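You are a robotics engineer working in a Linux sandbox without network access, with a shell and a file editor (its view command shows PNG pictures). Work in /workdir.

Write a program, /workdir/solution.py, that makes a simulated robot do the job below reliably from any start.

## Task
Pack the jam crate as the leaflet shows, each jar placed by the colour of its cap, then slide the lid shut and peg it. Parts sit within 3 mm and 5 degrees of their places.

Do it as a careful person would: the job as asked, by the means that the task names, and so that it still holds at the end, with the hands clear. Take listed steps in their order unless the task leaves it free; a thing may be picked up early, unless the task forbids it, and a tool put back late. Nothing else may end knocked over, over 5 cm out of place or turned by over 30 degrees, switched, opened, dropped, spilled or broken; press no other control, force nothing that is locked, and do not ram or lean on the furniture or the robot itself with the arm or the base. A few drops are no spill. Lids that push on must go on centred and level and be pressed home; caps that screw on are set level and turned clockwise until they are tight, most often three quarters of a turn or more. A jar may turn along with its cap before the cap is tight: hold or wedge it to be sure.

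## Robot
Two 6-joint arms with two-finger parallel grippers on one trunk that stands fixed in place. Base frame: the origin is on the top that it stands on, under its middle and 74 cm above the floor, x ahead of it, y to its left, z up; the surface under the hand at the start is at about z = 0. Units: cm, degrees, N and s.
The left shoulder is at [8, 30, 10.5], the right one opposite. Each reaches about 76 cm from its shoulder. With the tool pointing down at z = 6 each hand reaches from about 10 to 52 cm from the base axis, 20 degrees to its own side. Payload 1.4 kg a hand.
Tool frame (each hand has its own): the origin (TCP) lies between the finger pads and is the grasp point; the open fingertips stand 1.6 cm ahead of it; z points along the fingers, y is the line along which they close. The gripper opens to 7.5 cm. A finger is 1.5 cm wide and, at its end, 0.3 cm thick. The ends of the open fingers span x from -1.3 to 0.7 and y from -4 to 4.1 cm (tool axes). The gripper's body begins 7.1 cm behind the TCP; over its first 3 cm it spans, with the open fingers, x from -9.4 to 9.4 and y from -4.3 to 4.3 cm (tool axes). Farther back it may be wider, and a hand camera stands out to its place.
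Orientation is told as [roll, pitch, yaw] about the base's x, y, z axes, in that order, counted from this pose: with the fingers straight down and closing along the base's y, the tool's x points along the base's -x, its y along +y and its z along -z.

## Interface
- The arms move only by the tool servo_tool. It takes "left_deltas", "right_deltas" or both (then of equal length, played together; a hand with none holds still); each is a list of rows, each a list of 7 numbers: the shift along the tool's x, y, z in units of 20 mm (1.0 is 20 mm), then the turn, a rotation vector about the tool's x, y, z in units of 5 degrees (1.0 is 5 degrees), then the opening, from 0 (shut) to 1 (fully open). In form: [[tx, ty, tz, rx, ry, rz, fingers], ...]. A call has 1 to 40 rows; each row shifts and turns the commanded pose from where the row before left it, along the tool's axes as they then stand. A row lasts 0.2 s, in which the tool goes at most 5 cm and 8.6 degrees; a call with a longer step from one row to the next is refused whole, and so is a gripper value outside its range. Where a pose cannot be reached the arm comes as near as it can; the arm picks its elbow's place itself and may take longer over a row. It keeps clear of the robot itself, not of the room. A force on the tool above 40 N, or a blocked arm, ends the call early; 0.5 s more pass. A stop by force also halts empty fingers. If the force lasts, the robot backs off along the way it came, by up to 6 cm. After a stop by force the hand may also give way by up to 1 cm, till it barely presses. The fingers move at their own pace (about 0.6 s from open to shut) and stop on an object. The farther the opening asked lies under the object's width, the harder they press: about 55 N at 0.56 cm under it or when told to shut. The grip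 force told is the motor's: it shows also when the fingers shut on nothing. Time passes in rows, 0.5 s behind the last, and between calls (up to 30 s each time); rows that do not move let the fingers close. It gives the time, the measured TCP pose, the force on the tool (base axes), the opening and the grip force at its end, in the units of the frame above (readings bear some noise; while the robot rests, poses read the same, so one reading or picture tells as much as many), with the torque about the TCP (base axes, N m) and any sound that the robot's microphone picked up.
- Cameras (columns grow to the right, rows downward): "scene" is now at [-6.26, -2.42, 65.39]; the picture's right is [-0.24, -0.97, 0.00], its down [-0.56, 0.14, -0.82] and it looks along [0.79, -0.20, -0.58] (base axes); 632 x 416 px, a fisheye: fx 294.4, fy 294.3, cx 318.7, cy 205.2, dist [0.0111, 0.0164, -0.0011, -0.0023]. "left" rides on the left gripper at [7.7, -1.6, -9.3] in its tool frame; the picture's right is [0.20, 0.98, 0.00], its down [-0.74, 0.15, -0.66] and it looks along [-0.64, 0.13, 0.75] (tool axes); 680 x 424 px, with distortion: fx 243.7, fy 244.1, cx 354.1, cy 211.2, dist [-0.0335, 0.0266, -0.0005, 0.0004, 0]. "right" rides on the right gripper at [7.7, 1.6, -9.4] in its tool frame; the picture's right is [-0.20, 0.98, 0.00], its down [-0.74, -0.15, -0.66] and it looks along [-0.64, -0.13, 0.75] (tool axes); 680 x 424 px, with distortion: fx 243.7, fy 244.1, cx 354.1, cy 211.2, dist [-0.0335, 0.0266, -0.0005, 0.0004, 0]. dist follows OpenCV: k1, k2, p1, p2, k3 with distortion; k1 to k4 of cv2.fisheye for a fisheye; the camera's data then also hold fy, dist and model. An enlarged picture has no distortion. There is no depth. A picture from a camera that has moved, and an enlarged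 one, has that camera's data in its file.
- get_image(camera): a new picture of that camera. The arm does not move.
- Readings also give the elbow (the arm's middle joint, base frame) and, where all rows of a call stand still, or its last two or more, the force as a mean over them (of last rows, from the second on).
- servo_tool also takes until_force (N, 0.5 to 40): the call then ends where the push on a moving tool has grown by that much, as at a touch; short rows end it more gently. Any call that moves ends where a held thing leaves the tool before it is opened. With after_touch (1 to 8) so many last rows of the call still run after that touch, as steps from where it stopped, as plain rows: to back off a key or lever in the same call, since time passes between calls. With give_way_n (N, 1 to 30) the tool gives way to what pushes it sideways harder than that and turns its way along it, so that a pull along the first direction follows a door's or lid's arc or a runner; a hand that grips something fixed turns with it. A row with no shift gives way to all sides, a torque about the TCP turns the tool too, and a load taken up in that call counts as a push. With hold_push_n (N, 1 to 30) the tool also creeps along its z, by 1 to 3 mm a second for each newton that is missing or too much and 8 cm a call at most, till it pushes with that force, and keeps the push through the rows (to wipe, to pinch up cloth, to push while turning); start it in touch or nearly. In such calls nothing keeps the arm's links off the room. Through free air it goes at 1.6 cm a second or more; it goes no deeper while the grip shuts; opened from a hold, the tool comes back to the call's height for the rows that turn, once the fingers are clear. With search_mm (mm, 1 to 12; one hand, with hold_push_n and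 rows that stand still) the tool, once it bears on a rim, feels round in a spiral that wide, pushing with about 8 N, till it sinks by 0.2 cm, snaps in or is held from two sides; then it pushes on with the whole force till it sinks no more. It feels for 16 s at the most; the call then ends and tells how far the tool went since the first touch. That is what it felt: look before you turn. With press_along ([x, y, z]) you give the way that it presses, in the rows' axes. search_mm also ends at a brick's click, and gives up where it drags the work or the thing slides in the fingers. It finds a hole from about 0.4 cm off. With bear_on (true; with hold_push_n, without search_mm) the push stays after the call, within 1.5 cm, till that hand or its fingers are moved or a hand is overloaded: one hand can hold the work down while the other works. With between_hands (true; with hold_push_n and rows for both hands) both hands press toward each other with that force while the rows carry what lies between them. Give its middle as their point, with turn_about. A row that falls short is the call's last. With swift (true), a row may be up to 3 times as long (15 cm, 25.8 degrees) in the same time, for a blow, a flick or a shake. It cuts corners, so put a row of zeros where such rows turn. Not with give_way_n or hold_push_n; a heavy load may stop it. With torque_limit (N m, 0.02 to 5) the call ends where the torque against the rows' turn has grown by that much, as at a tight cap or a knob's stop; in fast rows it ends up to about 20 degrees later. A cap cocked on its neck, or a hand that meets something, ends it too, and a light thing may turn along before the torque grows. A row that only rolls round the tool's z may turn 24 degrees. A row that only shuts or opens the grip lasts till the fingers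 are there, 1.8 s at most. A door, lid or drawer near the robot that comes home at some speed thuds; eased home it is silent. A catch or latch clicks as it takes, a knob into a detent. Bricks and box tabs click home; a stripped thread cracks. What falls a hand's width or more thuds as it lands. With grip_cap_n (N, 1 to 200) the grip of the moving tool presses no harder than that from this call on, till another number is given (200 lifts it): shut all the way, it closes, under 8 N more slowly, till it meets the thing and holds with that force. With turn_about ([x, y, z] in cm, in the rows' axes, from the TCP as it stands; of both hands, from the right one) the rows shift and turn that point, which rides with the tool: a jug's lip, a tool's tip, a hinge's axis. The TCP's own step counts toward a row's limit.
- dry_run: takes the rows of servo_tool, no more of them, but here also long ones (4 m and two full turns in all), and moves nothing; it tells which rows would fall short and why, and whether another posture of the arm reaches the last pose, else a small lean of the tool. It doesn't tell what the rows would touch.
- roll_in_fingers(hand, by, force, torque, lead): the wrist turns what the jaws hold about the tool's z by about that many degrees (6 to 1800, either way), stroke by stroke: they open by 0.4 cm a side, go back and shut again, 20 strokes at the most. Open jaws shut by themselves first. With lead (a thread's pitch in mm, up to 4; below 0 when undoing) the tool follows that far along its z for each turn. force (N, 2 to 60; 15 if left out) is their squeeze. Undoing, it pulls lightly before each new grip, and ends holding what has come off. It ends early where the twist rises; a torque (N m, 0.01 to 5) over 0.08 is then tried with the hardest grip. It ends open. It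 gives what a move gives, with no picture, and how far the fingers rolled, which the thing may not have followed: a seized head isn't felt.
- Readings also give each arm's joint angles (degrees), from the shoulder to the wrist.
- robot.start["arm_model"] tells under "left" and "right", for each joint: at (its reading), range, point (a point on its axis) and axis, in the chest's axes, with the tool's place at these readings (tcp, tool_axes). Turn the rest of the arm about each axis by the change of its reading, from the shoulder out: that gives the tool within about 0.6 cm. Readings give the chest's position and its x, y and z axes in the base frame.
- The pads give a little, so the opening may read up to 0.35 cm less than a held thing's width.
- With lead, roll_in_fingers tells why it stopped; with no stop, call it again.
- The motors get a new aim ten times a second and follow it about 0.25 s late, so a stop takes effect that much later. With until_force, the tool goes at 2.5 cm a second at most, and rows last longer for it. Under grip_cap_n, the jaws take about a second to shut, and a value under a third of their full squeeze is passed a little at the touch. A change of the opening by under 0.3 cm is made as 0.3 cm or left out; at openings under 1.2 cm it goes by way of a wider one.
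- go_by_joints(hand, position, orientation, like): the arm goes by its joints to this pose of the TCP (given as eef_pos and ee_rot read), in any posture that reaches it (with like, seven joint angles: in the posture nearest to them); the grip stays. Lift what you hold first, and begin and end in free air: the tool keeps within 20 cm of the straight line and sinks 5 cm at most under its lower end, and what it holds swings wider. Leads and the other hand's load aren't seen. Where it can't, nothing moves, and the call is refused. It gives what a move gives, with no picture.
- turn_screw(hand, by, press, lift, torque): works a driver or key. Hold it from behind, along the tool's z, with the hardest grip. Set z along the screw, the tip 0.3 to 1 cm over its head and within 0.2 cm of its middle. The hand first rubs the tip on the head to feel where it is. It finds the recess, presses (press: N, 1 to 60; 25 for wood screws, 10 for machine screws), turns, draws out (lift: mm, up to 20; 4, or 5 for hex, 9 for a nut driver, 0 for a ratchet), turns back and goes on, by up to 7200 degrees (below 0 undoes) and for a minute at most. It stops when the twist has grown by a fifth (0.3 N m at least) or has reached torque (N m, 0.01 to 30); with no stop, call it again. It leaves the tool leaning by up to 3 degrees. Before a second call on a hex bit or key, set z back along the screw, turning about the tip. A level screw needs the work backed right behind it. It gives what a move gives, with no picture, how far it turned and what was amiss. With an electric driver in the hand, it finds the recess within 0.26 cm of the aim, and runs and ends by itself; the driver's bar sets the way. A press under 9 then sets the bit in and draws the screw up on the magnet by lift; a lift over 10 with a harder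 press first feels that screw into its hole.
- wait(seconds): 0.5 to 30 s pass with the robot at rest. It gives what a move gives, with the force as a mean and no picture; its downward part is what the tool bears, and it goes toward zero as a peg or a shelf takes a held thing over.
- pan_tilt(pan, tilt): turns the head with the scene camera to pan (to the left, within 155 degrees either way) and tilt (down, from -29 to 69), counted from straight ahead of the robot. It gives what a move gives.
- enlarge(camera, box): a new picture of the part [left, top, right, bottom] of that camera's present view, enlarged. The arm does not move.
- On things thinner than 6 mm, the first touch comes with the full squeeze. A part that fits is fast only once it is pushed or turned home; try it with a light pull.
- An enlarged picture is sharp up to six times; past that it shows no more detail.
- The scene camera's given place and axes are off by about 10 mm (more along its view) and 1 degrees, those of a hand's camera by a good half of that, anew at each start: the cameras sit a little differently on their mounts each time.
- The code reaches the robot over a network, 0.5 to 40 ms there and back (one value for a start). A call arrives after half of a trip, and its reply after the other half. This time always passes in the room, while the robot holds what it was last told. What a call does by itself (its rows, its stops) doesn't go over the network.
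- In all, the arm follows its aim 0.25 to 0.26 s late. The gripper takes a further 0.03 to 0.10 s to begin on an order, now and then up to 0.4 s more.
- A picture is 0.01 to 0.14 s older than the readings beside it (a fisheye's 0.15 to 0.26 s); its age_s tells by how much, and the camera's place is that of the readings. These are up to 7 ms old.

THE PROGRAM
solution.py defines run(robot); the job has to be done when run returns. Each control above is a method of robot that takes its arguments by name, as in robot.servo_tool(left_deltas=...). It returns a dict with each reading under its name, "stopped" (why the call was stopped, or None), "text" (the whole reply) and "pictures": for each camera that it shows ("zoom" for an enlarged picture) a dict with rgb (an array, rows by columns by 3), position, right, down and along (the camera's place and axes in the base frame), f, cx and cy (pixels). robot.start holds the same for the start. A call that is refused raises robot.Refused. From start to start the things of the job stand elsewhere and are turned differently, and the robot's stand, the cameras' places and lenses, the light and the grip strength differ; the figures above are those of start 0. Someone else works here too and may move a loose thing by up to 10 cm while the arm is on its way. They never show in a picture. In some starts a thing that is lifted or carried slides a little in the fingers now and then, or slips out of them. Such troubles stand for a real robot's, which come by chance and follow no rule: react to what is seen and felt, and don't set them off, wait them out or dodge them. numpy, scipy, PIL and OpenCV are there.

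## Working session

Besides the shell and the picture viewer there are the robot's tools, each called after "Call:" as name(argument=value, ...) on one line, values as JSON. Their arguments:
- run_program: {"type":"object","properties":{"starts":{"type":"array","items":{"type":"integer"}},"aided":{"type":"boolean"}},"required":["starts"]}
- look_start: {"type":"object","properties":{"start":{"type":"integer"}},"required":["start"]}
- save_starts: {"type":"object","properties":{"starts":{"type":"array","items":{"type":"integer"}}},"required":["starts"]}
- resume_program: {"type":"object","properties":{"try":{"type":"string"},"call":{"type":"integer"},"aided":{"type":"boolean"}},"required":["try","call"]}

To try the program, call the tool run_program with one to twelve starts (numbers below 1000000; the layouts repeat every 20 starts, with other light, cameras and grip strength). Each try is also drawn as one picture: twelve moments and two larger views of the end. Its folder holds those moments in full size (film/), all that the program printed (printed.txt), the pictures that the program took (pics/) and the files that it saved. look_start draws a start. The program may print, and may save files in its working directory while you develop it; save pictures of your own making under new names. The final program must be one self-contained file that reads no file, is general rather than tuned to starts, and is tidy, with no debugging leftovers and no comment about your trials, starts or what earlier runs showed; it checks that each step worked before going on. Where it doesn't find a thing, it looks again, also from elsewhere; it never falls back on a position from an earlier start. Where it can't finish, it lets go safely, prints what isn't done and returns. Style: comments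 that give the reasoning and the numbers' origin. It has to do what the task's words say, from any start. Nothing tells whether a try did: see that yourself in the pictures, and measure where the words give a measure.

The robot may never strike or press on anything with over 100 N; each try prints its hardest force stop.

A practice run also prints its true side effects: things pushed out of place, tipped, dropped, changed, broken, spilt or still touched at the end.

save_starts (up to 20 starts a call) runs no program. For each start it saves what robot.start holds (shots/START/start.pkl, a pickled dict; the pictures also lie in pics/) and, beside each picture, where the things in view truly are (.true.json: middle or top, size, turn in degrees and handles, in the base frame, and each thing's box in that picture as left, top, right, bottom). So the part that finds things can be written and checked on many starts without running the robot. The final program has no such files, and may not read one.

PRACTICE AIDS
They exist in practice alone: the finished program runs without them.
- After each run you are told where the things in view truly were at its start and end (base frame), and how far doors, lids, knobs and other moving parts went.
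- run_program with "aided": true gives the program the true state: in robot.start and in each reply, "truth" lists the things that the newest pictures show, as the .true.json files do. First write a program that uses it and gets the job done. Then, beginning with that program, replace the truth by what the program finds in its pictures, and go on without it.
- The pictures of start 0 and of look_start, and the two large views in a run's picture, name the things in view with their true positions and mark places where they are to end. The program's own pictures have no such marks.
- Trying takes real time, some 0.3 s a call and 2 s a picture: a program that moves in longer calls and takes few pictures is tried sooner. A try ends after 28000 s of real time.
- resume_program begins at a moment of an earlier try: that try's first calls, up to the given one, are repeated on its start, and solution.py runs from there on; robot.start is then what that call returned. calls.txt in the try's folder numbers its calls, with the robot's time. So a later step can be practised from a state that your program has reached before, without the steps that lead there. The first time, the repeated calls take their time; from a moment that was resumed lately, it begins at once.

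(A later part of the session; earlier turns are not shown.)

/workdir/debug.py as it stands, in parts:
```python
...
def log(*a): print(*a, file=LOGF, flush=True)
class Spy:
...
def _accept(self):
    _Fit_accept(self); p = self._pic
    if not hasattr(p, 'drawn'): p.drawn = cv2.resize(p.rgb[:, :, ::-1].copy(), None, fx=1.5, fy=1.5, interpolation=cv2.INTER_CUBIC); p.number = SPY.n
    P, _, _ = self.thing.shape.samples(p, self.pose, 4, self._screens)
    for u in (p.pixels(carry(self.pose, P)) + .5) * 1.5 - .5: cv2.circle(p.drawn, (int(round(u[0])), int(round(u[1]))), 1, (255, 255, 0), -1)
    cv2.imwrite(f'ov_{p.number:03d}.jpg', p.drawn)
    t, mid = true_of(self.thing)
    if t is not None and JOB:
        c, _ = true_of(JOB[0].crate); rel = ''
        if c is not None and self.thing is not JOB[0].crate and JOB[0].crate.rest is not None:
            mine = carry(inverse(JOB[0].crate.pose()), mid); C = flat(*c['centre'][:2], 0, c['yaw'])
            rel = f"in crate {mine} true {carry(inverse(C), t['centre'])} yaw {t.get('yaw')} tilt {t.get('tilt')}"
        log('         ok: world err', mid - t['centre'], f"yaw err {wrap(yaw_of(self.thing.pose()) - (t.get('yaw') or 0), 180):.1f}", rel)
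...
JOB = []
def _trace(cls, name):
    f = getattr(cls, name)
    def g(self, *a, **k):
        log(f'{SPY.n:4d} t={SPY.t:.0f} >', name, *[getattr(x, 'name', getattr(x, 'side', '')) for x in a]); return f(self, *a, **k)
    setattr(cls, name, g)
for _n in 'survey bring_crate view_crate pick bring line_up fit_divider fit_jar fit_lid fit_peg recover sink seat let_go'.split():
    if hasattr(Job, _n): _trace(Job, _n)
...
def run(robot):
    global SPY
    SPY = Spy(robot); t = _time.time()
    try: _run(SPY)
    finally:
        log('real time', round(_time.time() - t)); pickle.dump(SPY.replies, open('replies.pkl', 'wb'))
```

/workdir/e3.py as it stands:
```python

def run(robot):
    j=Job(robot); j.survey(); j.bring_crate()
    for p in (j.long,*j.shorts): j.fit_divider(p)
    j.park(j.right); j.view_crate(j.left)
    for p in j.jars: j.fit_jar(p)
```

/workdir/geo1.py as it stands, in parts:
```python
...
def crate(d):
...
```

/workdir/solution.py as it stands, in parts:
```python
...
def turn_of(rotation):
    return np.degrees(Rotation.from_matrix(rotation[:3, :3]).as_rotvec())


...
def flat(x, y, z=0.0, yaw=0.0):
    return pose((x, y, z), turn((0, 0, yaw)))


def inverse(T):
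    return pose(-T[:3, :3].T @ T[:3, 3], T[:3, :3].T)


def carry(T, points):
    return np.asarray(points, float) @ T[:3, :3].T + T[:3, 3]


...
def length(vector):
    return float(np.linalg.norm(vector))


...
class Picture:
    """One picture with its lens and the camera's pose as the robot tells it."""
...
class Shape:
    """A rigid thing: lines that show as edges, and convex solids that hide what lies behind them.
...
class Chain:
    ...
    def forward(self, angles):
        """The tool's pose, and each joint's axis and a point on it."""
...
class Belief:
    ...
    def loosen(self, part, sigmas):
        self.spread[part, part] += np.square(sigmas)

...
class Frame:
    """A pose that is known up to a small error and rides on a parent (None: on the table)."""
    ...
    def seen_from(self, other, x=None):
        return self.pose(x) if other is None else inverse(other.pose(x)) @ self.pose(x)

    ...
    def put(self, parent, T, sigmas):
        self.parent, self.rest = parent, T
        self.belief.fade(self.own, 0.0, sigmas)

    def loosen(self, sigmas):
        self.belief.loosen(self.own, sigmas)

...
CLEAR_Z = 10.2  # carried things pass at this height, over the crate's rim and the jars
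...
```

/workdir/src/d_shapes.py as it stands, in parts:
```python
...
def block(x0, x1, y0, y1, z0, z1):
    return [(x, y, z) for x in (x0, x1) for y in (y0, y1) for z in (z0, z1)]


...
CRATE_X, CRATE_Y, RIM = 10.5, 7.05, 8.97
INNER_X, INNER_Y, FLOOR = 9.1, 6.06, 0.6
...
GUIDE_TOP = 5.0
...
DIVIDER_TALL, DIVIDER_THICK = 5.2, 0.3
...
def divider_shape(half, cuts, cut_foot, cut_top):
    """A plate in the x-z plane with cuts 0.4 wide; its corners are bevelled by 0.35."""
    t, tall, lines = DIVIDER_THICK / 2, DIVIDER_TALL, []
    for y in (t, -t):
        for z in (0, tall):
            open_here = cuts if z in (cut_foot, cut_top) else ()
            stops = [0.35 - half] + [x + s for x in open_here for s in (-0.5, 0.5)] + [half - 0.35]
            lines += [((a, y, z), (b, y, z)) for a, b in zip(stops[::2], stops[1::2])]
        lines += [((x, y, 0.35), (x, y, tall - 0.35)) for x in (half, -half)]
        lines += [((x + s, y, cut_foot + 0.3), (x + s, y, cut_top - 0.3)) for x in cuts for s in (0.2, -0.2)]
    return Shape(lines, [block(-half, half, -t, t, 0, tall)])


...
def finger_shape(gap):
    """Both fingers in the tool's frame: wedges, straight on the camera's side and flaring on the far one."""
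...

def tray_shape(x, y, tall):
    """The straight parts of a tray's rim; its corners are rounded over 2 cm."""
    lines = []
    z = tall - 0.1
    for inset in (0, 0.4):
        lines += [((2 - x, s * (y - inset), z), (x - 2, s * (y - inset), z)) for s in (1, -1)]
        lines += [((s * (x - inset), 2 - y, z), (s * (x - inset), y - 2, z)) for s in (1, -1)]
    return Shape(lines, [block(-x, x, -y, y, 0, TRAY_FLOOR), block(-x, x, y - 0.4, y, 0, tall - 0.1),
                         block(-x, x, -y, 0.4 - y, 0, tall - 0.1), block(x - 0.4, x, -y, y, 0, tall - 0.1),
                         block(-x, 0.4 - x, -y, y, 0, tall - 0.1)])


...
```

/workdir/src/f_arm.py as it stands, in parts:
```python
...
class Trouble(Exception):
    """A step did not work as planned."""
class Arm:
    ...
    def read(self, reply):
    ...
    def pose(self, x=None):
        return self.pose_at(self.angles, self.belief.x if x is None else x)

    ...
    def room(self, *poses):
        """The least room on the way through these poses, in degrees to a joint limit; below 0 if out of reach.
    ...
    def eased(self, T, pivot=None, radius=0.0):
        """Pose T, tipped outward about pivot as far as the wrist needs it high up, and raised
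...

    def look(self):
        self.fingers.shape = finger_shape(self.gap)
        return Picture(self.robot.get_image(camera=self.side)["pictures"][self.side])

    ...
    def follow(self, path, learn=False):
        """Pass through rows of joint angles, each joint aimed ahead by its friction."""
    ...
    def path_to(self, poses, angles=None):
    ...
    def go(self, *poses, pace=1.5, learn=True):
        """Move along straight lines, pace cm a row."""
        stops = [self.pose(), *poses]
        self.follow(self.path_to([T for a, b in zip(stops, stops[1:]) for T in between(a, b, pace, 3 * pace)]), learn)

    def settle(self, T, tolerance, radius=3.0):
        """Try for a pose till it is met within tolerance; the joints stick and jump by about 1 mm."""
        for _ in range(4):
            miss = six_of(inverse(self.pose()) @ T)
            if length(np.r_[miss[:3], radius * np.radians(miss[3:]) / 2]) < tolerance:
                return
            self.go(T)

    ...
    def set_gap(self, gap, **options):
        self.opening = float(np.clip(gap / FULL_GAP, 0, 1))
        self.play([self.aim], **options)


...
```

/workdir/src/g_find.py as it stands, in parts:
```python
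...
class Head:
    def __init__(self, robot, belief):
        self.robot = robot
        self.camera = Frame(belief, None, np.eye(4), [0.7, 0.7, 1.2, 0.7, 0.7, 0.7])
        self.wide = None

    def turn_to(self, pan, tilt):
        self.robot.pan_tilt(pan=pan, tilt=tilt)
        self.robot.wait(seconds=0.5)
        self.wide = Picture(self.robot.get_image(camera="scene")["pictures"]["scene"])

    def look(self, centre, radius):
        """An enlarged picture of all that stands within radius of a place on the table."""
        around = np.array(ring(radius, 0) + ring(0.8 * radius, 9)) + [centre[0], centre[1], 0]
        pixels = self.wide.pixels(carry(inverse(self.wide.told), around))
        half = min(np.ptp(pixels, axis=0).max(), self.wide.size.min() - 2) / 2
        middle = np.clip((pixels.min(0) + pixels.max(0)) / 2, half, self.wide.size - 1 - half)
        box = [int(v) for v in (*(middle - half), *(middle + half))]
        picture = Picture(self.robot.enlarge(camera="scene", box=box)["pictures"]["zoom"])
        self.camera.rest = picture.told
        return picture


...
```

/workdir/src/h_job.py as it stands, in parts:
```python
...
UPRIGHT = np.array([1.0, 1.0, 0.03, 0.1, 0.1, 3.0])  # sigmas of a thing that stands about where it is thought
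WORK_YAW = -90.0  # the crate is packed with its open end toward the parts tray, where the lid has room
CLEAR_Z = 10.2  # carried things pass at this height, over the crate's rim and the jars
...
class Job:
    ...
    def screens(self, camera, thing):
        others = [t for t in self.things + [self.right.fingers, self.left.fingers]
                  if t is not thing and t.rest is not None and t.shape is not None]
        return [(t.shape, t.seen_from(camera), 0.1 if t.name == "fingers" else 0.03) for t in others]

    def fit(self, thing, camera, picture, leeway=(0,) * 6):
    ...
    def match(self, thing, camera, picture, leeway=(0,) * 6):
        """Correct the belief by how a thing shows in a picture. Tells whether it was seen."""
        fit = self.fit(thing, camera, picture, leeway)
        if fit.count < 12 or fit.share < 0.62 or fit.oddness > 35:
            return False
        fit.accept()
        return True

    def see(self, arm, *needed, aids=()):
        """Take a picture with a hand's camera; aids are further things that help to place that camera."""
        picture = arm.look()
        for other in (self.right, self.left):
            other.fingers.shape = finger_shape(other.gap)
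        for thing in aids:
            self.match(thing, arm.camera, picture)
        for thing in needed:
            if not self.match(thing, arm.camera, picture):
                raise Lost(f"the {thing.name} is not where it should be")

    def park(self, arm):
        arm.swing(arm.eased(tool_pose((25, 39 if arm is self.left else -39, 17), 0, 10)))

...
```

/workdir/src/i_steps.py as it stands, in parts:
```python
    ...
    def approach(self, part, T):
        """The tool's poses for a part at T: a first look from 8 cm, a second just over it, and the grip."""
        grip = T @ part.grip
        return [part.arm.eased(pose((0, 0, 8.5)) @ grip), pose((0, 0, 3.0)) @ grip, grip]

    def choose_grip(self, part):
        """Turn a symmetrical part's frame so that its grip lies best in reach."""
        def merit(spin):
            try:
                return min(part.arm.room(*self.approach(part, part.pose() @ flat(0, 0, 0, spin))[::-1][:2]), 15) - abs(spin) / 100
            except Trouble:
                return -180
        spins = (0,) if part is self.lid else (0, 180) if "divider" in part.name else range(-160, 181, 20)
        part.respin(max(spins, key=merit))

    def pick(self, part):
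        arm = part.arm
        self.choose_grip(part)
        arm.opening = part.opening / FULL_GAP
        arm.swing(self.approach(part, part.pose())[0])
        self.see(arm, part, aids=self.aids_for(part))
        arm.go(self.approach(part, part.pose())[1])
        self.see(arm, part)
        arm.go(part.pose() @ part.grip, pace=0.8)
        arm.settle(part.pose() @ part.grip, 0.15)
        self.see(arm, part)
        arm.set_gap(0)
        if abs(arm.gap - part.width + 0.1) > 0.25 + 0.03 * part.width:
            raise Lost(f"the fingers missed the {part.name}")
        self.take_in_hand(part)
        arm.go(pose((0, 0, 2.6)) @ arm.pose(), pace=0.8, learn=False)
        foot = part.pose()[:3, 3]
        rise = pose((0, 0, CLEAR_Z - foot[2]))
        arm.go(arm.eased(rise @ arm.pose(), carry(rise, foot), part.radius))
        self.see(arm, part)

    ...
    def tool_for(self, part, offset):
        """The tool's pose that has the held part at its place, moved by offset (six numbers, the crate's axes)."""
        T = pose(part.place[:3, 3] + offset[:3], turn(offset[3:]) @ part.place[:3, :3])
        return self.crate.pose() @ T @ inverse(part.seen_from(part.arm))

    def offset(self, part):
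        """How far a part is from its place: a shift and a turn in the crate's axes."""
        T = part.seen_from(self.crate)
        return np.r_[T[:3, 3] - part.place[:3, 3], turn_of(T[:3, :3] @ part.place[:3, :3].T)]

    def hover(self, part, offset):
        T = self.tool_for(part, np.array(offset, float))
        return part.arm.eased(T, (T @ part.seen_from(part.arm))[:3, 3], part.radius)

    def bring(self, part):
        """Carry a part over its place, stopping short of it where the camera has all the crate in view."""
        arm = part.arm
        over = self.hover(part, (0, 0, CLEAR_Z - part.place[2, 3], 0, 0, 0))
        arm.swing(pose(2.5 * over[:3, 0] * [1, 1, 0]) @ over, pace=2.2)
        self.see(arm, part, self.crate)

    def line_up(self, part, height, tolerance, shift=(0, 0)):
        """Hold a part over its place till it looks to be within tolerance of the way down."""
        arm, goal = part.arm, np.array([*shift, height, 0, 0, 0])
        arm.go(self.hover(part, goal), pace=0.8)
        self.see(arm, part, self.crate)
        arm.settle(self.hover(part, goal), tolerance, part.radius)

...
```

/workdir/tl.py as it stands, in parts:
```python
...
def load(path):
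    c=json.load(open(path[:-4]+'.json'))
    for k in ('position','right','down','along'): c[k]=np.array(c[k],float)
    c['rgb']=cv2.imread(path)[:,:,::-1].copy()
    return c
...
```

View /workdir/runs/012_start16/film.png

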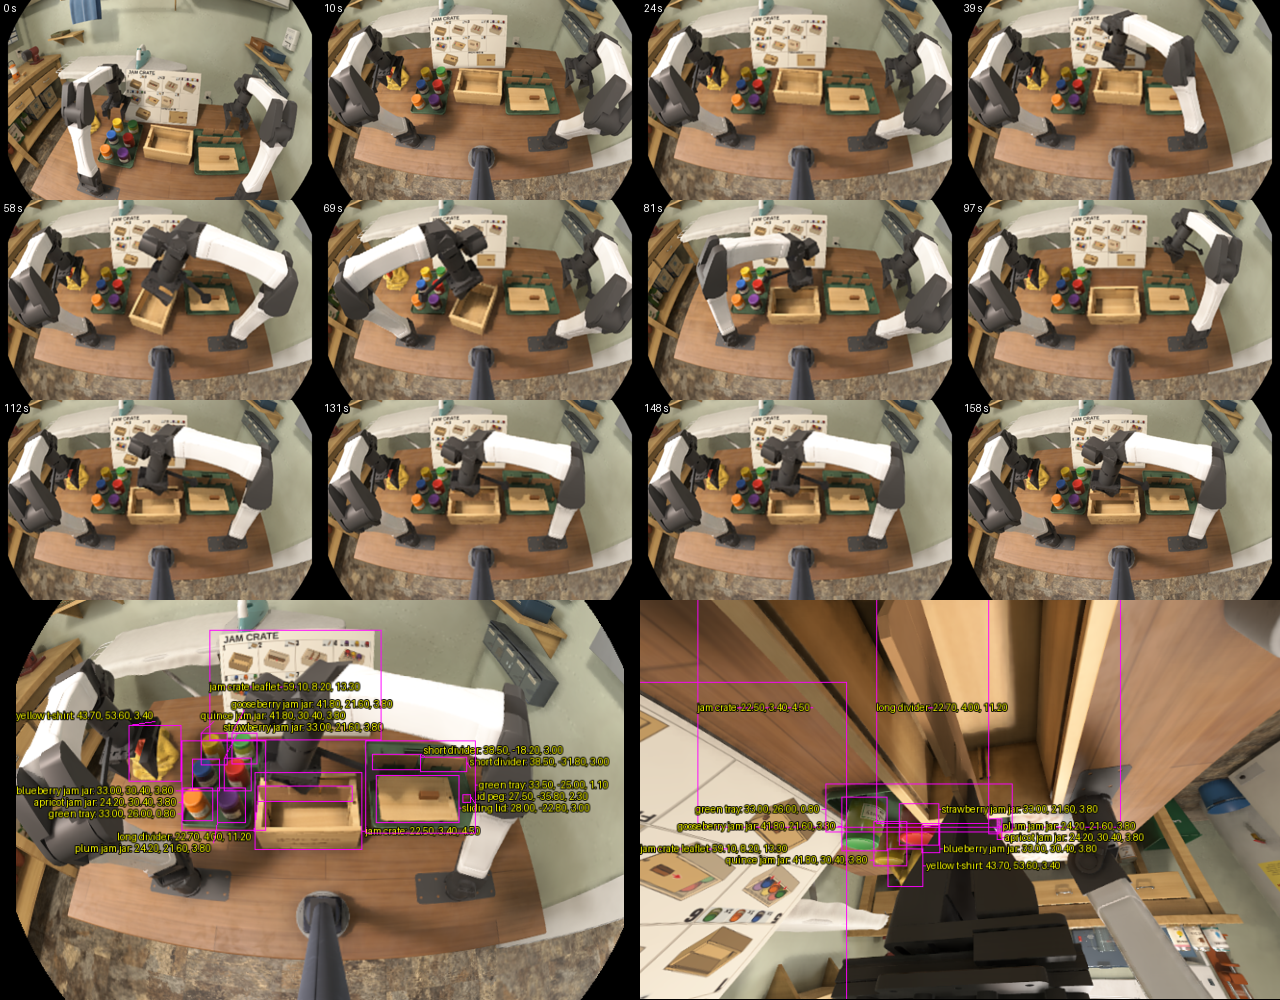

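```bash
cd /workdir && ls runs/012_start16/pics | grep png | tr '\n' ' ' && python3 - <<'E'
import cv2,numpy as np
a=cv2.imread('runs/012_start16/ov_059.jpg'); b=cv2.imread('runs/012_start16/pics/060_zoom.png')
b=cv2.resize(b,(a.shape[0],a.shape[0]))
cv2.imwrite('m.png',np.hstack([a,b]))
E
```

```text
000_left.png 000_right.png 000_scene.png 008_scene.png 009_zoom.png 010_zoom.png 011_zoom.png 013_zoom.png 014_zoom.png 018_right.png 021_right.png 024_right.png 031_right.png 034_right.png 038_left.png 042_left.png 044_left.png 052_left.png 055_left.png 059_right.png 061_right.png 064_right.png 069_right.png 072_right.png 074_right.png 075_zoom.png [ WARN:0@0.015] global loadsave.cpp:275 findDecoder imread_('runs/012_start16/pics/060_zoom.png'): can't open/read file: check file path/integrity
Traceback (most recent call last):
  File "<stdin>", line 3, in <module>
cv2.error: OpenCV(4.12.0) /io/opencv/modules/imgproc/src/resize.cpp:4208: error: (-215:Assertion failed) !ssize.empty() in function 'resize'
```

View /workdir/m.png

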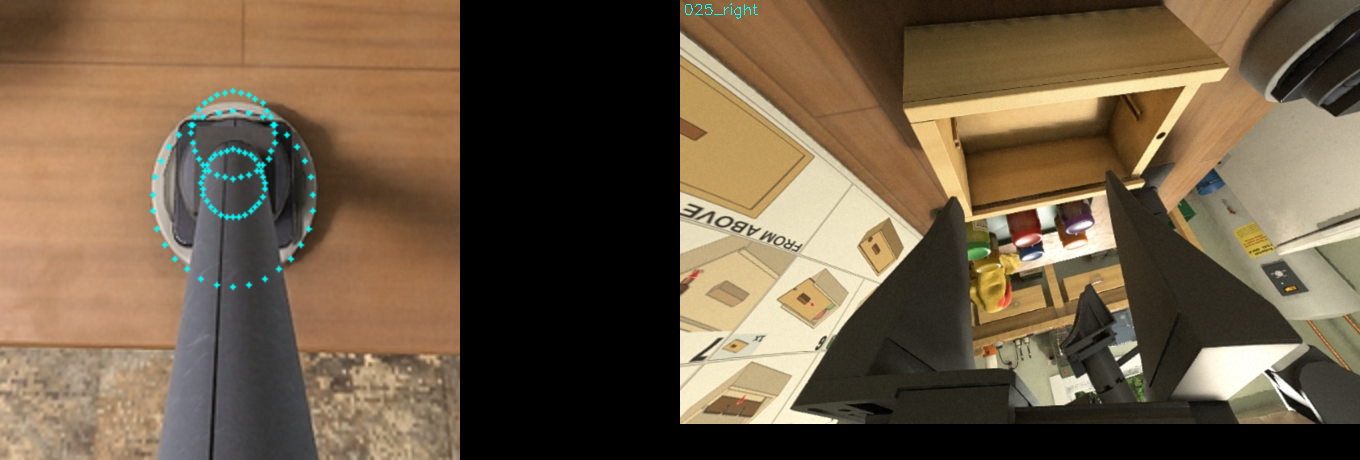

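```bash
cd /workdir && head -24 runs/012_start16/calls.txt | cut -c1-120; python3 - <<'E'
import cv2,numpy as np
a=cv2.imread('runs/012_start16/ov_059.jpg'); b=cv2.imread('runs/012_start16/pics/075_zoom.png')
b=cv2.resize(b,(a.shape[0],a.shape[0]))
cv2.imwrite('m.png',np.hstack([a,b]))
E
```

```text
1 1.2 s go_by_joints
2 3.8 s servo_tool
3 4.5 s go_by_joints
4 7.3 s servo_tool
5 8.5 s pan_tilt
6 9.6 s wait
7 9.6 s get_image
8 9.6 s enlarge
9 12.8 s enlarge
10 19.4 s enlarge
11 23.6 s enlarge
12 24.5 s enlarge
13 33.3 s servo_tool
14 33.3 s get_image
15 35.2 s servo_tool
16 37.7 s servo_tool
17 37.8 s get_image
18 39.2 s servo_tool
19 39.2 s get_image
20 41.1 s servo_tool
21 42.0 s servo_tool
22 50.5 s servo_tool
23 51.5 s servo_tool
24 53.0 s servo_tool
```

View /workdir/m.png

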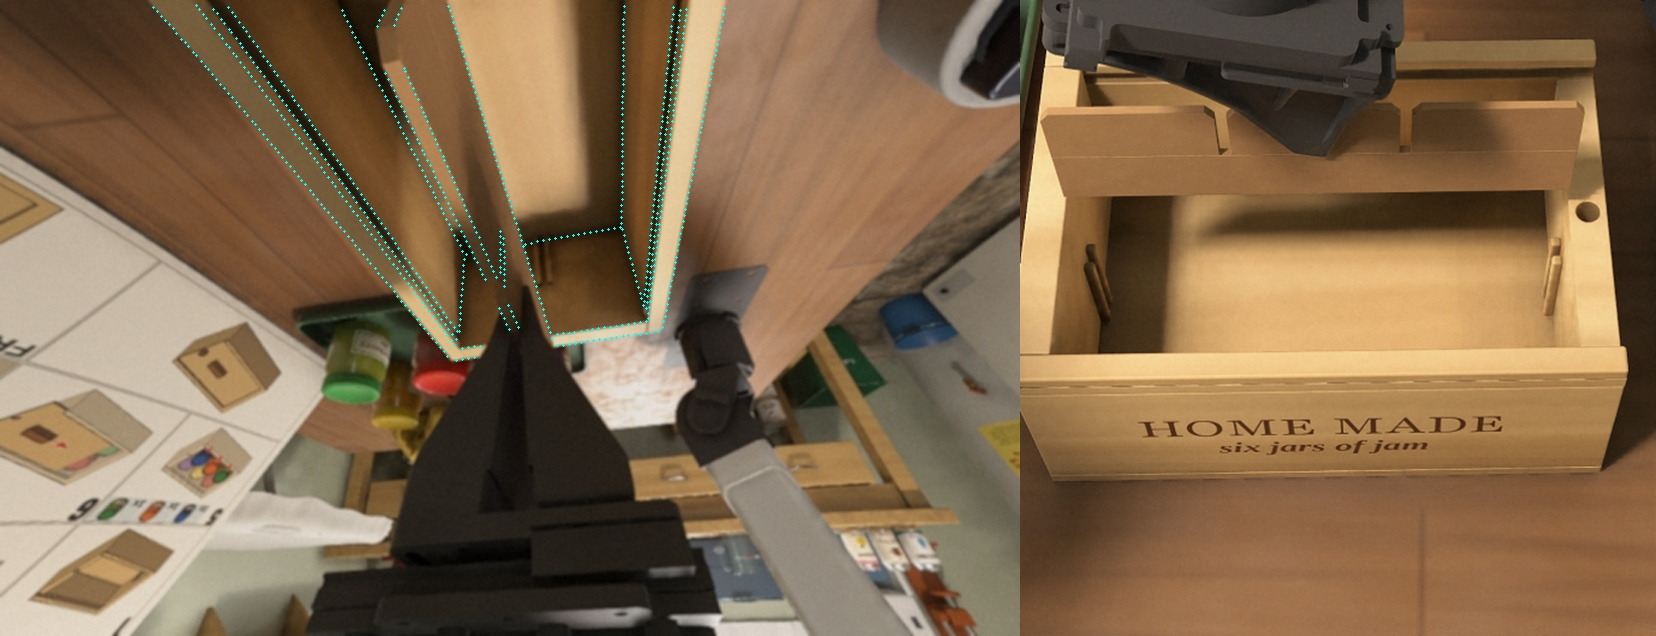

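```bash
cd /workdir && python3 - <<'E'
def sub(f,old,new):
    s=open(f).read(); assert old in s,(f,old); open(f,'w').write(s.replace(old,new))
# head: mount error in the head's own axes
sub('src/g_find.py','''        self.camera = Frame(belief, None, np.eye(4), [0.7, 0.7, 1.2, 0.7, 0.7, 0.7])
''','''        self.mount = Frame(belief, None, np.eye(4), [0.8, 0.8, 2.0, 0.8, 0.8, 0.8])
        self.camera = Frame(belief, self.mount, np.eye(4))
''')
sub('src/g_find.py','''["pictures"]["scene"])

''','''["pictures"]["scene"])
        self.mount.rest = self.wide.told

''')
sub('src/g_find.py','''        self.camera.rest = picture.told
''','''        # An enlargement looks along its own axis; the small error allowed for stands for the lens.
        self.camera.put(self.mount, inverse(self.wide.told) @ picture.told, [0.03, 0.03, 0.15, 0.06, 0.06, 0.06])
''')
sub('src/d_shapes.py','''    """A plate in the x-z plane with cuts 0.4 wide; its corners are bevelled by 0.35."""
    t, tall, lines = DIVIDER_THICK / 2, DIVIDER_TALL, []
    for y in (t, -t):
        for z in (0, tall):
            open_here = cuts if z in (cut_foot, cut_top) else ()
            stops = [0.35 - half] + [x + s for x in open_here for s in (-0.5, 0.5)] + [half - 0.35]
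            lines += [((a, y, z), (b, y, z)) for a, b in zip(stops[::2], stops[1::2])]
        lines += [((x, y, 0.35), (x, y, tall - 0.35)) for x in (half, -half)]
''','''    """A plate in the x-z plane with cuts 0.4 wide, whose mouths flare to 1.0."""
    t, tall, lines = DIVIDER_THICK / 2, DIVIDER_TALL, []
    for y in (t, -t):
        for z in (0, tall):
            open_here = cuts if z in (cut_foot, cut_top) else ()
            stops = [0.35 - half] + [x + s for x in open_here for s in (-0.5, 0.5)] + [half - 0.35]
            lines += [((a, y, z), (b, y, z)) for a, b in zip(stops[::2], stops[1::2])]
        lines += [((x, y, 0.35), (x, y, tall - 0.35)) for x in (half, -half)]
''')
sub('src/d_shapes.py','''def tray_shape(''','''def limb_shape(joints, radius):
    """An arm, roughly, as far as it hides things: a bar from each of these points to the next."""
    cube = np.array(block(*[-radius, radius] * 3)) * 0.7
    ball = np.vstack([cube, np.eye(3) * radius, -np.eye(3) * radius])
    return Shape([], [np.vstack([a + ball, b + ball]) for a, b in zip(joints, joints[1:])])


def tray_shape(''')
sub('src/f_arm.py','''    def look(self):
        self.fingers.shape = finger_shape(self.gap)
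''','''    def limbs(self):
        """The arm from its shoulder to its hand's camera, in the tool's frame."""
        T, _, points = self.chain.forward(self.angles)
        return limb_shape([*carry(inverse(T), points[1:5]), np.array([-4.4, 0, -13]), np.array([6, 0, -13])], 4.6)

    def look(self):
''')
sub('src/h_job.py','''        others = [t for t in self.things + [self.right.fingers, self.left.fingers]
                  if t is not thing and t.rest is not None and t.shape is not None]
        return [(t.shape, t.seen_from(camera), 0.1 if t.name == "fingers" else 0.03) for t in others]
''','''        """All that may stand between a camera and a thing."""
        screens = [(t.shape, t.seen_from(camera), 0.03) for t in self.things if t is not thing and t.rest is not None]
        for arm in (self.right, self.left):
            hand = arm.fingers.seen_from(camera)
            if thing is not arm.fingers:
                screens.append((finger_shape(arm.gap), hand, 0.1))
            if camera is not arm.camera:
                screens.append((arm.limbs(), hand, 0.0))
        return screens
''')
sub('src/h_job.py','''        for other in (self.right, self.left):
            other.fingers.shape = finger_shape(other.gap)
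''','')
sub('src/h_job.py','''    def park(self''','''    def oversee(self, *things):
        """A second view from the head, which sees lengths that the hand's camera sees end-on."""
        corners = np.vstack([carry(thing.pose(), thing.shape.corners) for thing in things])[:, :2]
        centre = (corners.min(0) + corners.max(0)) / 2
        picture = self.head.look(centre, 1.5 + np.linalg.norm(corners - centre, axis=1).max())
        return [self.match(thing, self.head.camera, picture) for thing in things]

    def park(self''')
s=open('src/i_steps.py').read()
i=s.index('    def line_up(')
s=s[:i]+'''    def look_at(self, part):
        """Measure a held part against the crate. It may have slid in the fingers or pushed the crate."""
        part.loosen([0.05, 0.01, 0.05, 0.1, 0.5, 0.01] if part.round else [0.05, 0.01, 0.05, 0.2, 0.8, 0.1])
        self.see(part.arm, part, self.crate)
        self.oversee(self.crate, part)

    def line_up(self, part, goal, tolerance):
        """Hold a part at an offset from its place, till it looks to be within tolerance of it."""
        arm = part.arm
        arm.go(self.hover(part, goal), pace=0.6)
        self.look_at(part)
        arm.settle(self.hover(part, goal), tolerance, part.radius)

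    def height(self, part):
        """How far the highest corner of a part's foot is over its place."""
        corners = part.shape.corners
        foot = corners[corners[:, 2] < corners[:, 2].min() + 0.01]
        return float((carry(part.seen_from(self.crate), foot) - carry(part.place, foot))[:, 2].max())

    def sink(self, part, edge, aside, sway):
        """Lower a part past an edge that lies this far over its place. Tells whether it got past.

        The arm is a spring of 2 N per mm, so aiming 6 mm beyond the edge presses with 12 N at most.
        If the part catches, it is rubbed about on the edge with half of that.
        """
        arm = part.arm
        goal = np.array(aside, float) + [0, 0, edge - 0.6, 0, 0, 0]
        for size in (0, 0.7, 1.0, 1.3):
            if size:
                phases = np.linspace(0, 2 * np.pi, 31)[1:]
                rubs = [goal + [0, 0, 0.25, 0, 0, 0] + size * np.array([sway[0] * np.sin(2 * a), sway[1] * np.sin(3 * a),
                                                                       0, 0, 0, sway[2] * np.sin(a)]) for a in phases]
                arm.follow(arm.path_to([self.tool_for(part, rub) for rub in rubs]))
            arm.go(self.tool_for(part, goal), pace=0.3, learn=False)
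            if self.height(part) < edge - 0.3:
                return True
        return False

    def enter(self, part, edge, tolerance, aside=(0,) * 6, sway=(0.25, 0.25, 0)):
        """Get a part past an edge; where it stays caught, lift it off, measure again and retry."""
        for _ in range(5):
            self.line_up(part, np.array(aside, float) + [0, 0, edge + 0.45, 0, 0, 0], tolerance)
            entered = self.sink(part, edge, aside, sway)
            self.crate.loosen(NUDGED)
            if entered:
                return
        raise Trouble(f"the {part.name} does not go in")

    def seat(self, part, aside=(0,) * 6):
        """Set a part down on its place with a light push."""
        for push in (0.25, 0.8):
            part.arm.go(self.tool_for(part, np.array(aside, float) - [0, 0, push, 0, 0, 0]), pace=0.5, learn=False)
            if self.offset(part)[2] < 0.15:
                return
        raise Trouble(f"the {part.name} does not go down")

    def let_go(self, part, gap):
        arm = part.arm
        arm.set_gap(gap)
        arm.held = None
        part.put(self.crate, part.place, [0.15, 0.15, 0.1, 0.5, 0.5, 0.01 if part.round else 0.7])
        self.crate.loosen(NUDGED)
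        arm.go(pose((0, 0, 2.5)) @ arm.pose(), pace=0.8, learn=False)
        T = arm.pose()
        arm.go(arm.eased(pose((0, 0, 16 - T[2, 3]) + 2.5 * T[:3, 0] * [1, 1, 0]) @ T))
        self.see(arm, self.crate, part)
        part.fitted = True

    def fit_divider(self, part):
        self.pick(part)
        self.bring(part)
        self.insert_divider(part)

    def insert_divider(self, part):
        # Square to the walls a divider has 1 mm of play; turned askew it passes the rim with 4 mm.
        skew = 16 if part is self.long else 20
        skew = max(skew, -skew, key=lambda angle: part.arm.room(self.hover(part, (0, 0, RIM, 0, 0, angle))))
        self.enter(part, RIM - FLOOR, 0.2, (0, 0, 0, 0, 0, skew))
        edge = GUIDE_TOP - FLOOR if part is self.long else DIVIDER_TALL
        part.arm.go(self.hover(part, (0, 0, edge + 0.7, 0, 0, skew)), pace=0.5, learn=False)
        if part is self.long:
            self.enter(part, edge, 0.08, sway=(0, 0.25, 1.3))
        else:
            self.enter(part, edge, 0.15, sway=(0.25, 0, 0))
            part.arm.go(self.hover(part, (0, 0, DIVIDER_TALL / 2, 0, 0, 0)), pace=0.5, learn=False)
        self.seat(part)
        self.let_go(part, part.opening)

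    def fit_jar(self, part):
        self.pick(part)
        self.bring(part)
        self.insert_jar(part)

    def insert_jar(self, part):
        inward = -np.sign(part.place[:2, 3].round())
        self.enter(part, RIM - FLOOR, 0.2, (*0.25 * inward, 0, 0, 0, 0))
        # At the closed end the wall reaches higher than the finger beside it has room for.
        aside = (0.12 * max(inward[0], 0), 0, 0, 0, 0, 0)
        self.enter(part, DIVIDER_TALL, 0.12, aside)
        self.seat(part, aside)
        self.let_go(part, part.width + 0.5)
'''
open('src/i_steps.py','w').write(s)
sub('src/h_job.py','''WORK_YAW =''','''NUDGED = np.array([0.12, 0.12, 0, 0, 0, 0.6])  # how far rubbing parts may have pushed the crate
WORK_YAW =''')
s=open('debug.py').read()
s=s.replace('''        log(f'{SPY.n:4d} t={SPY.t:.0f} >', name, *[getattr(x, 'name', getattr(x, 'side', '')) for x in a]); return f(self, *a, **k)
''','''        log(f'{SPY.n:4d} t={SPY.t:.0f} >', name, *[getattr(x, 'name', getattr(x, 'side', x if np.isscalar(x) else '')) for x in a])
        if name.startswith(('fit_', 'insert_')): checkpoint(self)
        r = f(self, *a, **k)
        if name in ('sink', 'seat', 'line_up'): log('       ', name, r, 'offset', self.offset(a[0]), f'height {self.height(a[0]):.2f}')
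        return r
''')
s=s.replace("'survey bring_crate view_crate pick bring line_up fit_divider fit_jar fit_lid fit_peg recover sink seat let_go'","'survey bring_crate view_crate pick bring line_up fit_divider fit_jar fit_lid fit_peg insert_divider insert_jar insert_lid insert_peg recover sink seat let_go'")
s=s.replace('''def _trace(cls''','''def frames_of(j):
    d = {t.name: t for t in j.things}; d.update(mount=j.head.mount, zoom=j.head.camera)
    for a in (j.left, j.right): d.update({a.side: a, a.side + 'cam': a.camera, a.side + 'fing': a.fingers})
    return d
def checkpoint(j):
    d = frames_of(j); names = {id(f): n for n, f in d.items()}; st = dict(x=j.belief.x, spread=j.belief.spread, wide=j.head.wide.__dict__, n=SPY.n, frames={})
    for n, f in d.items():
        if isinstance(f, Arm): st['frames'][n] = dict({k: v for k, v in f.__dict__.items() if k in 'lag lag_spread angles opening aim aim_known reading gap force'.split()}, held=f.held and f.held.name)
        else: st['frames'][n] = dict(parent=names.get(id(f.parent)), rest=f.rest, fitted=getattr(f, 'fitted', None))
    pickle.dump(st, open(f'ck_{SPY.n:03d}.pkl', 'wb'))
def restore(robot, folder, n):
    robot.start = pickle.load(open(f'{folder}/start.pkl', 'rb')); pickle.dump(robot.start, open('start.pkl', 'wb'))
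    j = Job(robot); st = pickle.load(open(f'{folder}/ck_{n:03d}.pkl', 'rb')); d = frames_of(j); robot.n = n
    j.belief.x, j.belief.spread = st['x'], st['spread']; j.head.wide = Picture.__new__(Picture); j.head.wide.__dict__.update(st['wide'])
    for k, v in st['frames'].items():
        d[k].__dict__.update({a: d.get(b) if a in ('parent', 'held') else b for a, b in v.items()})
    return j
def _trace(cls''')
s=s.replace("SPY = Spy(robot); t = _time.time()","SPY = Spy(robot); t = _time.time(); pickle.dump(robot.start, open('start.pkl', 'wb'))")
s=s.replace("""    for u in (p.pixels""","""    for u in (p.pixels""")
open('debug.py','w').write(s)
E
cat src/*.py e3.py debug.py > solution.py && python3 mock.py 16 18 3
```

```text
layout 16 robot time 322 calls 170 pics 107 cpu 14
    r = f(self, *a, **k)
  File "/workdir/solution.py", line 1218, in pick
    arm.go(arm.eased(rise @ arm.pose(), carry(rise, foot), part.radius))
           ~~~~~~~~~^^^^^^^^^^^^^^^^^^^^^^^^^^^^^^^^^^^^^^^^^^^^^^^^^^^
  File "/workdir/solution.py", line 771, in eased
    raise Trouble(f"the {self.side} arm does not reach {T[:3, 3].round(1)}")
Trouble: the left arm does not reach [19.  25.  17.5]

layout 18 robot time 244 calls 134 pics 85 cpu 12
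layout 3 robot time 292 calls 159 pics 102 cpu 13
```

```bash
cd /workdir && python3 - <<'E'
def sub(f,old,new):
    s=open(f).read(); assert old in s,(f,old); open(f,'w').write(s.replace(old,new))
sub('src/i_steps.py','''            try:
                return min(part.arm.room(*self.approach(part, part.pose() @ flat(0, 0, 0, spin))[::-1][:2]), 15) - abs(spin) / 100
''','''            T = part.pose() @ flat(0, 0, 0, spin)
            try:
                first, second, grip = self.approach(part, T)
                lean = length(turn_of(inverse(grip) @ self.lifted(part, T, grip)))
                return min(part.arm.room(grip, second), 15) - lean / 2 - abs(spin) / 100
''')
sub('src/i_steps.py','''    def choose_grip(''','''    def lifted(self, part, T, tool):
        """The tool's pose that has a part, now at T, high enough to be carried."""
        rise = pose((0, 0, CLEAR_Z - T[2, 3]))
        return part.arm.eased(rise @ tool, (rise @ T)[:3, 3], part.radius)

    def choose_grip(''')
sub('src/i_steps.py','''        foot = part.pose()[:3, 3]
        rise = pose((0, 0, CLEAR_Z - foot[2]))
        arm.go(arm.eased(rise @ arm.pose(), carry(rise, foot), part.radius))
''','''        arm.go(self.lifted(part, part.pose(), arm.pose()))
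''')
E
cat src/*.py e3.py debug.py > solution.py && python3 mock.py 16 18 3
```

```text
layout 16 robot time 321 calls 170 pics 107 cpu 16
layout 18 robot time 288 calls 159 pics 102 cpu 15
layout 3 robot time 292 calls 159 pics 102 cpu 15
```

Call:
run_program(starts=[16], aided=true)

```text
start 16: the program crashed; ended at 398 s after 259 calls; force stops 0; side effects: none; picture: runs/013_start16/film.png
truly, at the start (base frame, cm): jam crate middle [33.0, 1.6, 4.5], turned 85.0 degrees; long divider middle [44.0, -25.0, 3.0], turned -90.0 degrees; short divider middle [38.5, -18.2, 3.0], turned -90.0 degrees; short divider middle [38.5, -31.8, 3.0], turned -90.0 degrees; strawberry jam jar middle [33.0, 21.6, 3.8], turned -125.0 degrees; quince jam jar middle [41.8, 30.4, 3.8], turned -111.0 degrees; plum jam jar middle [24.2, 21.6, 3.8], turned -97.0 degrees; gooseberry jam jar middle [41.8, 21.6, 3.8], turned -83.0 degrees; apricot jam jar middle [24.2, 30.4, 3.8], turned -69.0 degrees; blueberry jam jar middle [33.0, 30.4, 3.8], turned -55.0 degrees; sliding lid middle [28.0, -22.8, 3.0], turned -90.0 degrees; lid peg middle [27.5, -35.8, 2.3], turned -90.0 degrees; green tray middle [33.0, 26.0, 0.8], turned -90.0 degrees; green tray middle [33.5, -25.0, 1.1], turned -90.0 degrees; yellow t-shirt middle [43.7, 53.6, 3.4], its own corners (two of the hem, then the upper outer ends) [[43.7, 46.7, 0.2], [43.7, 52.4, 0.1], [53.0, 56.5, 0.1], [35.5, 47.7, 0.5]], the middle of its top edge [44.2, 62.7, 0.2], 21% lying open; jam crate leaflet middle [59.1, 8.2, 13.3], turned -89.0 degrees
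truly, at the end (base frame, cm): jam crate middle [19.3, 2.9, 4.5], turned -89.0 degrees; long divider middle [19.3, 2.9, 3.2], turned -89.0 degrees; short divider middle [19.3, 5.9, 3.2], turned -174.0 degrees; short divider middle [19.3, -0.2, 3.2], turned 1.0 degrees; strawberry jam jar middle [22.6, 9.1, 4.0], turned -125.0 degrees; quince jam jar middle [22.7, 3.3, 4.0], turned -111.0 degrees; plum jam jar middle [22.4, -2.9, 4.0], turned -97.0 degrees; gooseberry jam jar middle [16.2, 8.4, 4.0], turned -83.0 degrees; apricot jam jar middle [24.2, 30.4, 3.8], turned -69.0 degrees; blueberry jam jar middle [33.0, 30.4, 3.8], turned -55.0 degrees; sliding lid middle [28.0, -22.8, 3.0], turned -90.0 degrees; lid peg middle [27.5, -35.8, 2.3], turned -90.0 degrees; green tray middle [33.0, 26.0, 0.8], turned -90.0 degrees; green tray middle [33.5, -25.0, 1.1], turned -90.0 degrees; yellow t-shirt middle [43.7, 53.6, 3.4], its own corners (two of the hem, then the upper outer ends) [[43.7, 46.7, 0.2], [43.7, 52.4, 0.1], [53.0, 56.5, 0.1], [35.5, 47.7, 0.5]], the middle of its top edge [44.2, 62.7, 0.2], 21% lying open; jam crate leaflet middle [59.1, 8.2, 13.3], turned -89.0 degrees
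Traceback (most recent call last):
  File "solution.py", line 1454, in run
    try: _run(SPY)
         ~~~~^^^^^
  File "solution.py", line 1365, in run
    for p in j.jars: j.fit_jar(p)
                     ~~~~~~~~~^^^
  File "solution.py", line 1436, in g
    r = f(self, *a, **k)
  File "solution.py", line 1348, in fit_jar
    self.pick(part)
    ~~~~~~~~~^^^^^^
  File "solution.py", line 1436, in g
    r = f(self, *a, **k)
  File "solution.py", line 1216, in pick
    arm.go(part.pose() @ part.grip, pace=0.8)
    ~~~~~~^^^^^^^^^^^^^^^^^^^^^^^^^^^^^^^^^^^
  File "solution.py", line 1444, in _g
    _go(self, *poses, **k); T = self.pose(); W = poses[-1]
    ~~~^^^^^^^^^^^^^^^^^^^
  File "solution.py", line 839, in go
    self.follow(self.path_to([T for a, b in zip(stops, stops[1:]) for T in between(a, b, pace, 3 * pace)]), learn)
    ~~~~~~~~~~~^^^^^^^^^^^^^^^^^^^^^^^^^^^^^^^^^^^^^^^^^^^^^^^^^^^^^^^^^^^^^^^^^^^^^^^^^^^^^^^^^^^^^^^^^^^^^^^^^^^
  File "solution.py", line 813, in follow
    self.play(aims)
    ~~~~~~~~~^^^^^^
  File "solution.py", line 793, in play
    raise Trouble(f"the {self.side} arm stopped: {reply['stopped'] or 'out of reach'}")
<run_path>.Trouble: the left arm stopped: out of reach
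```

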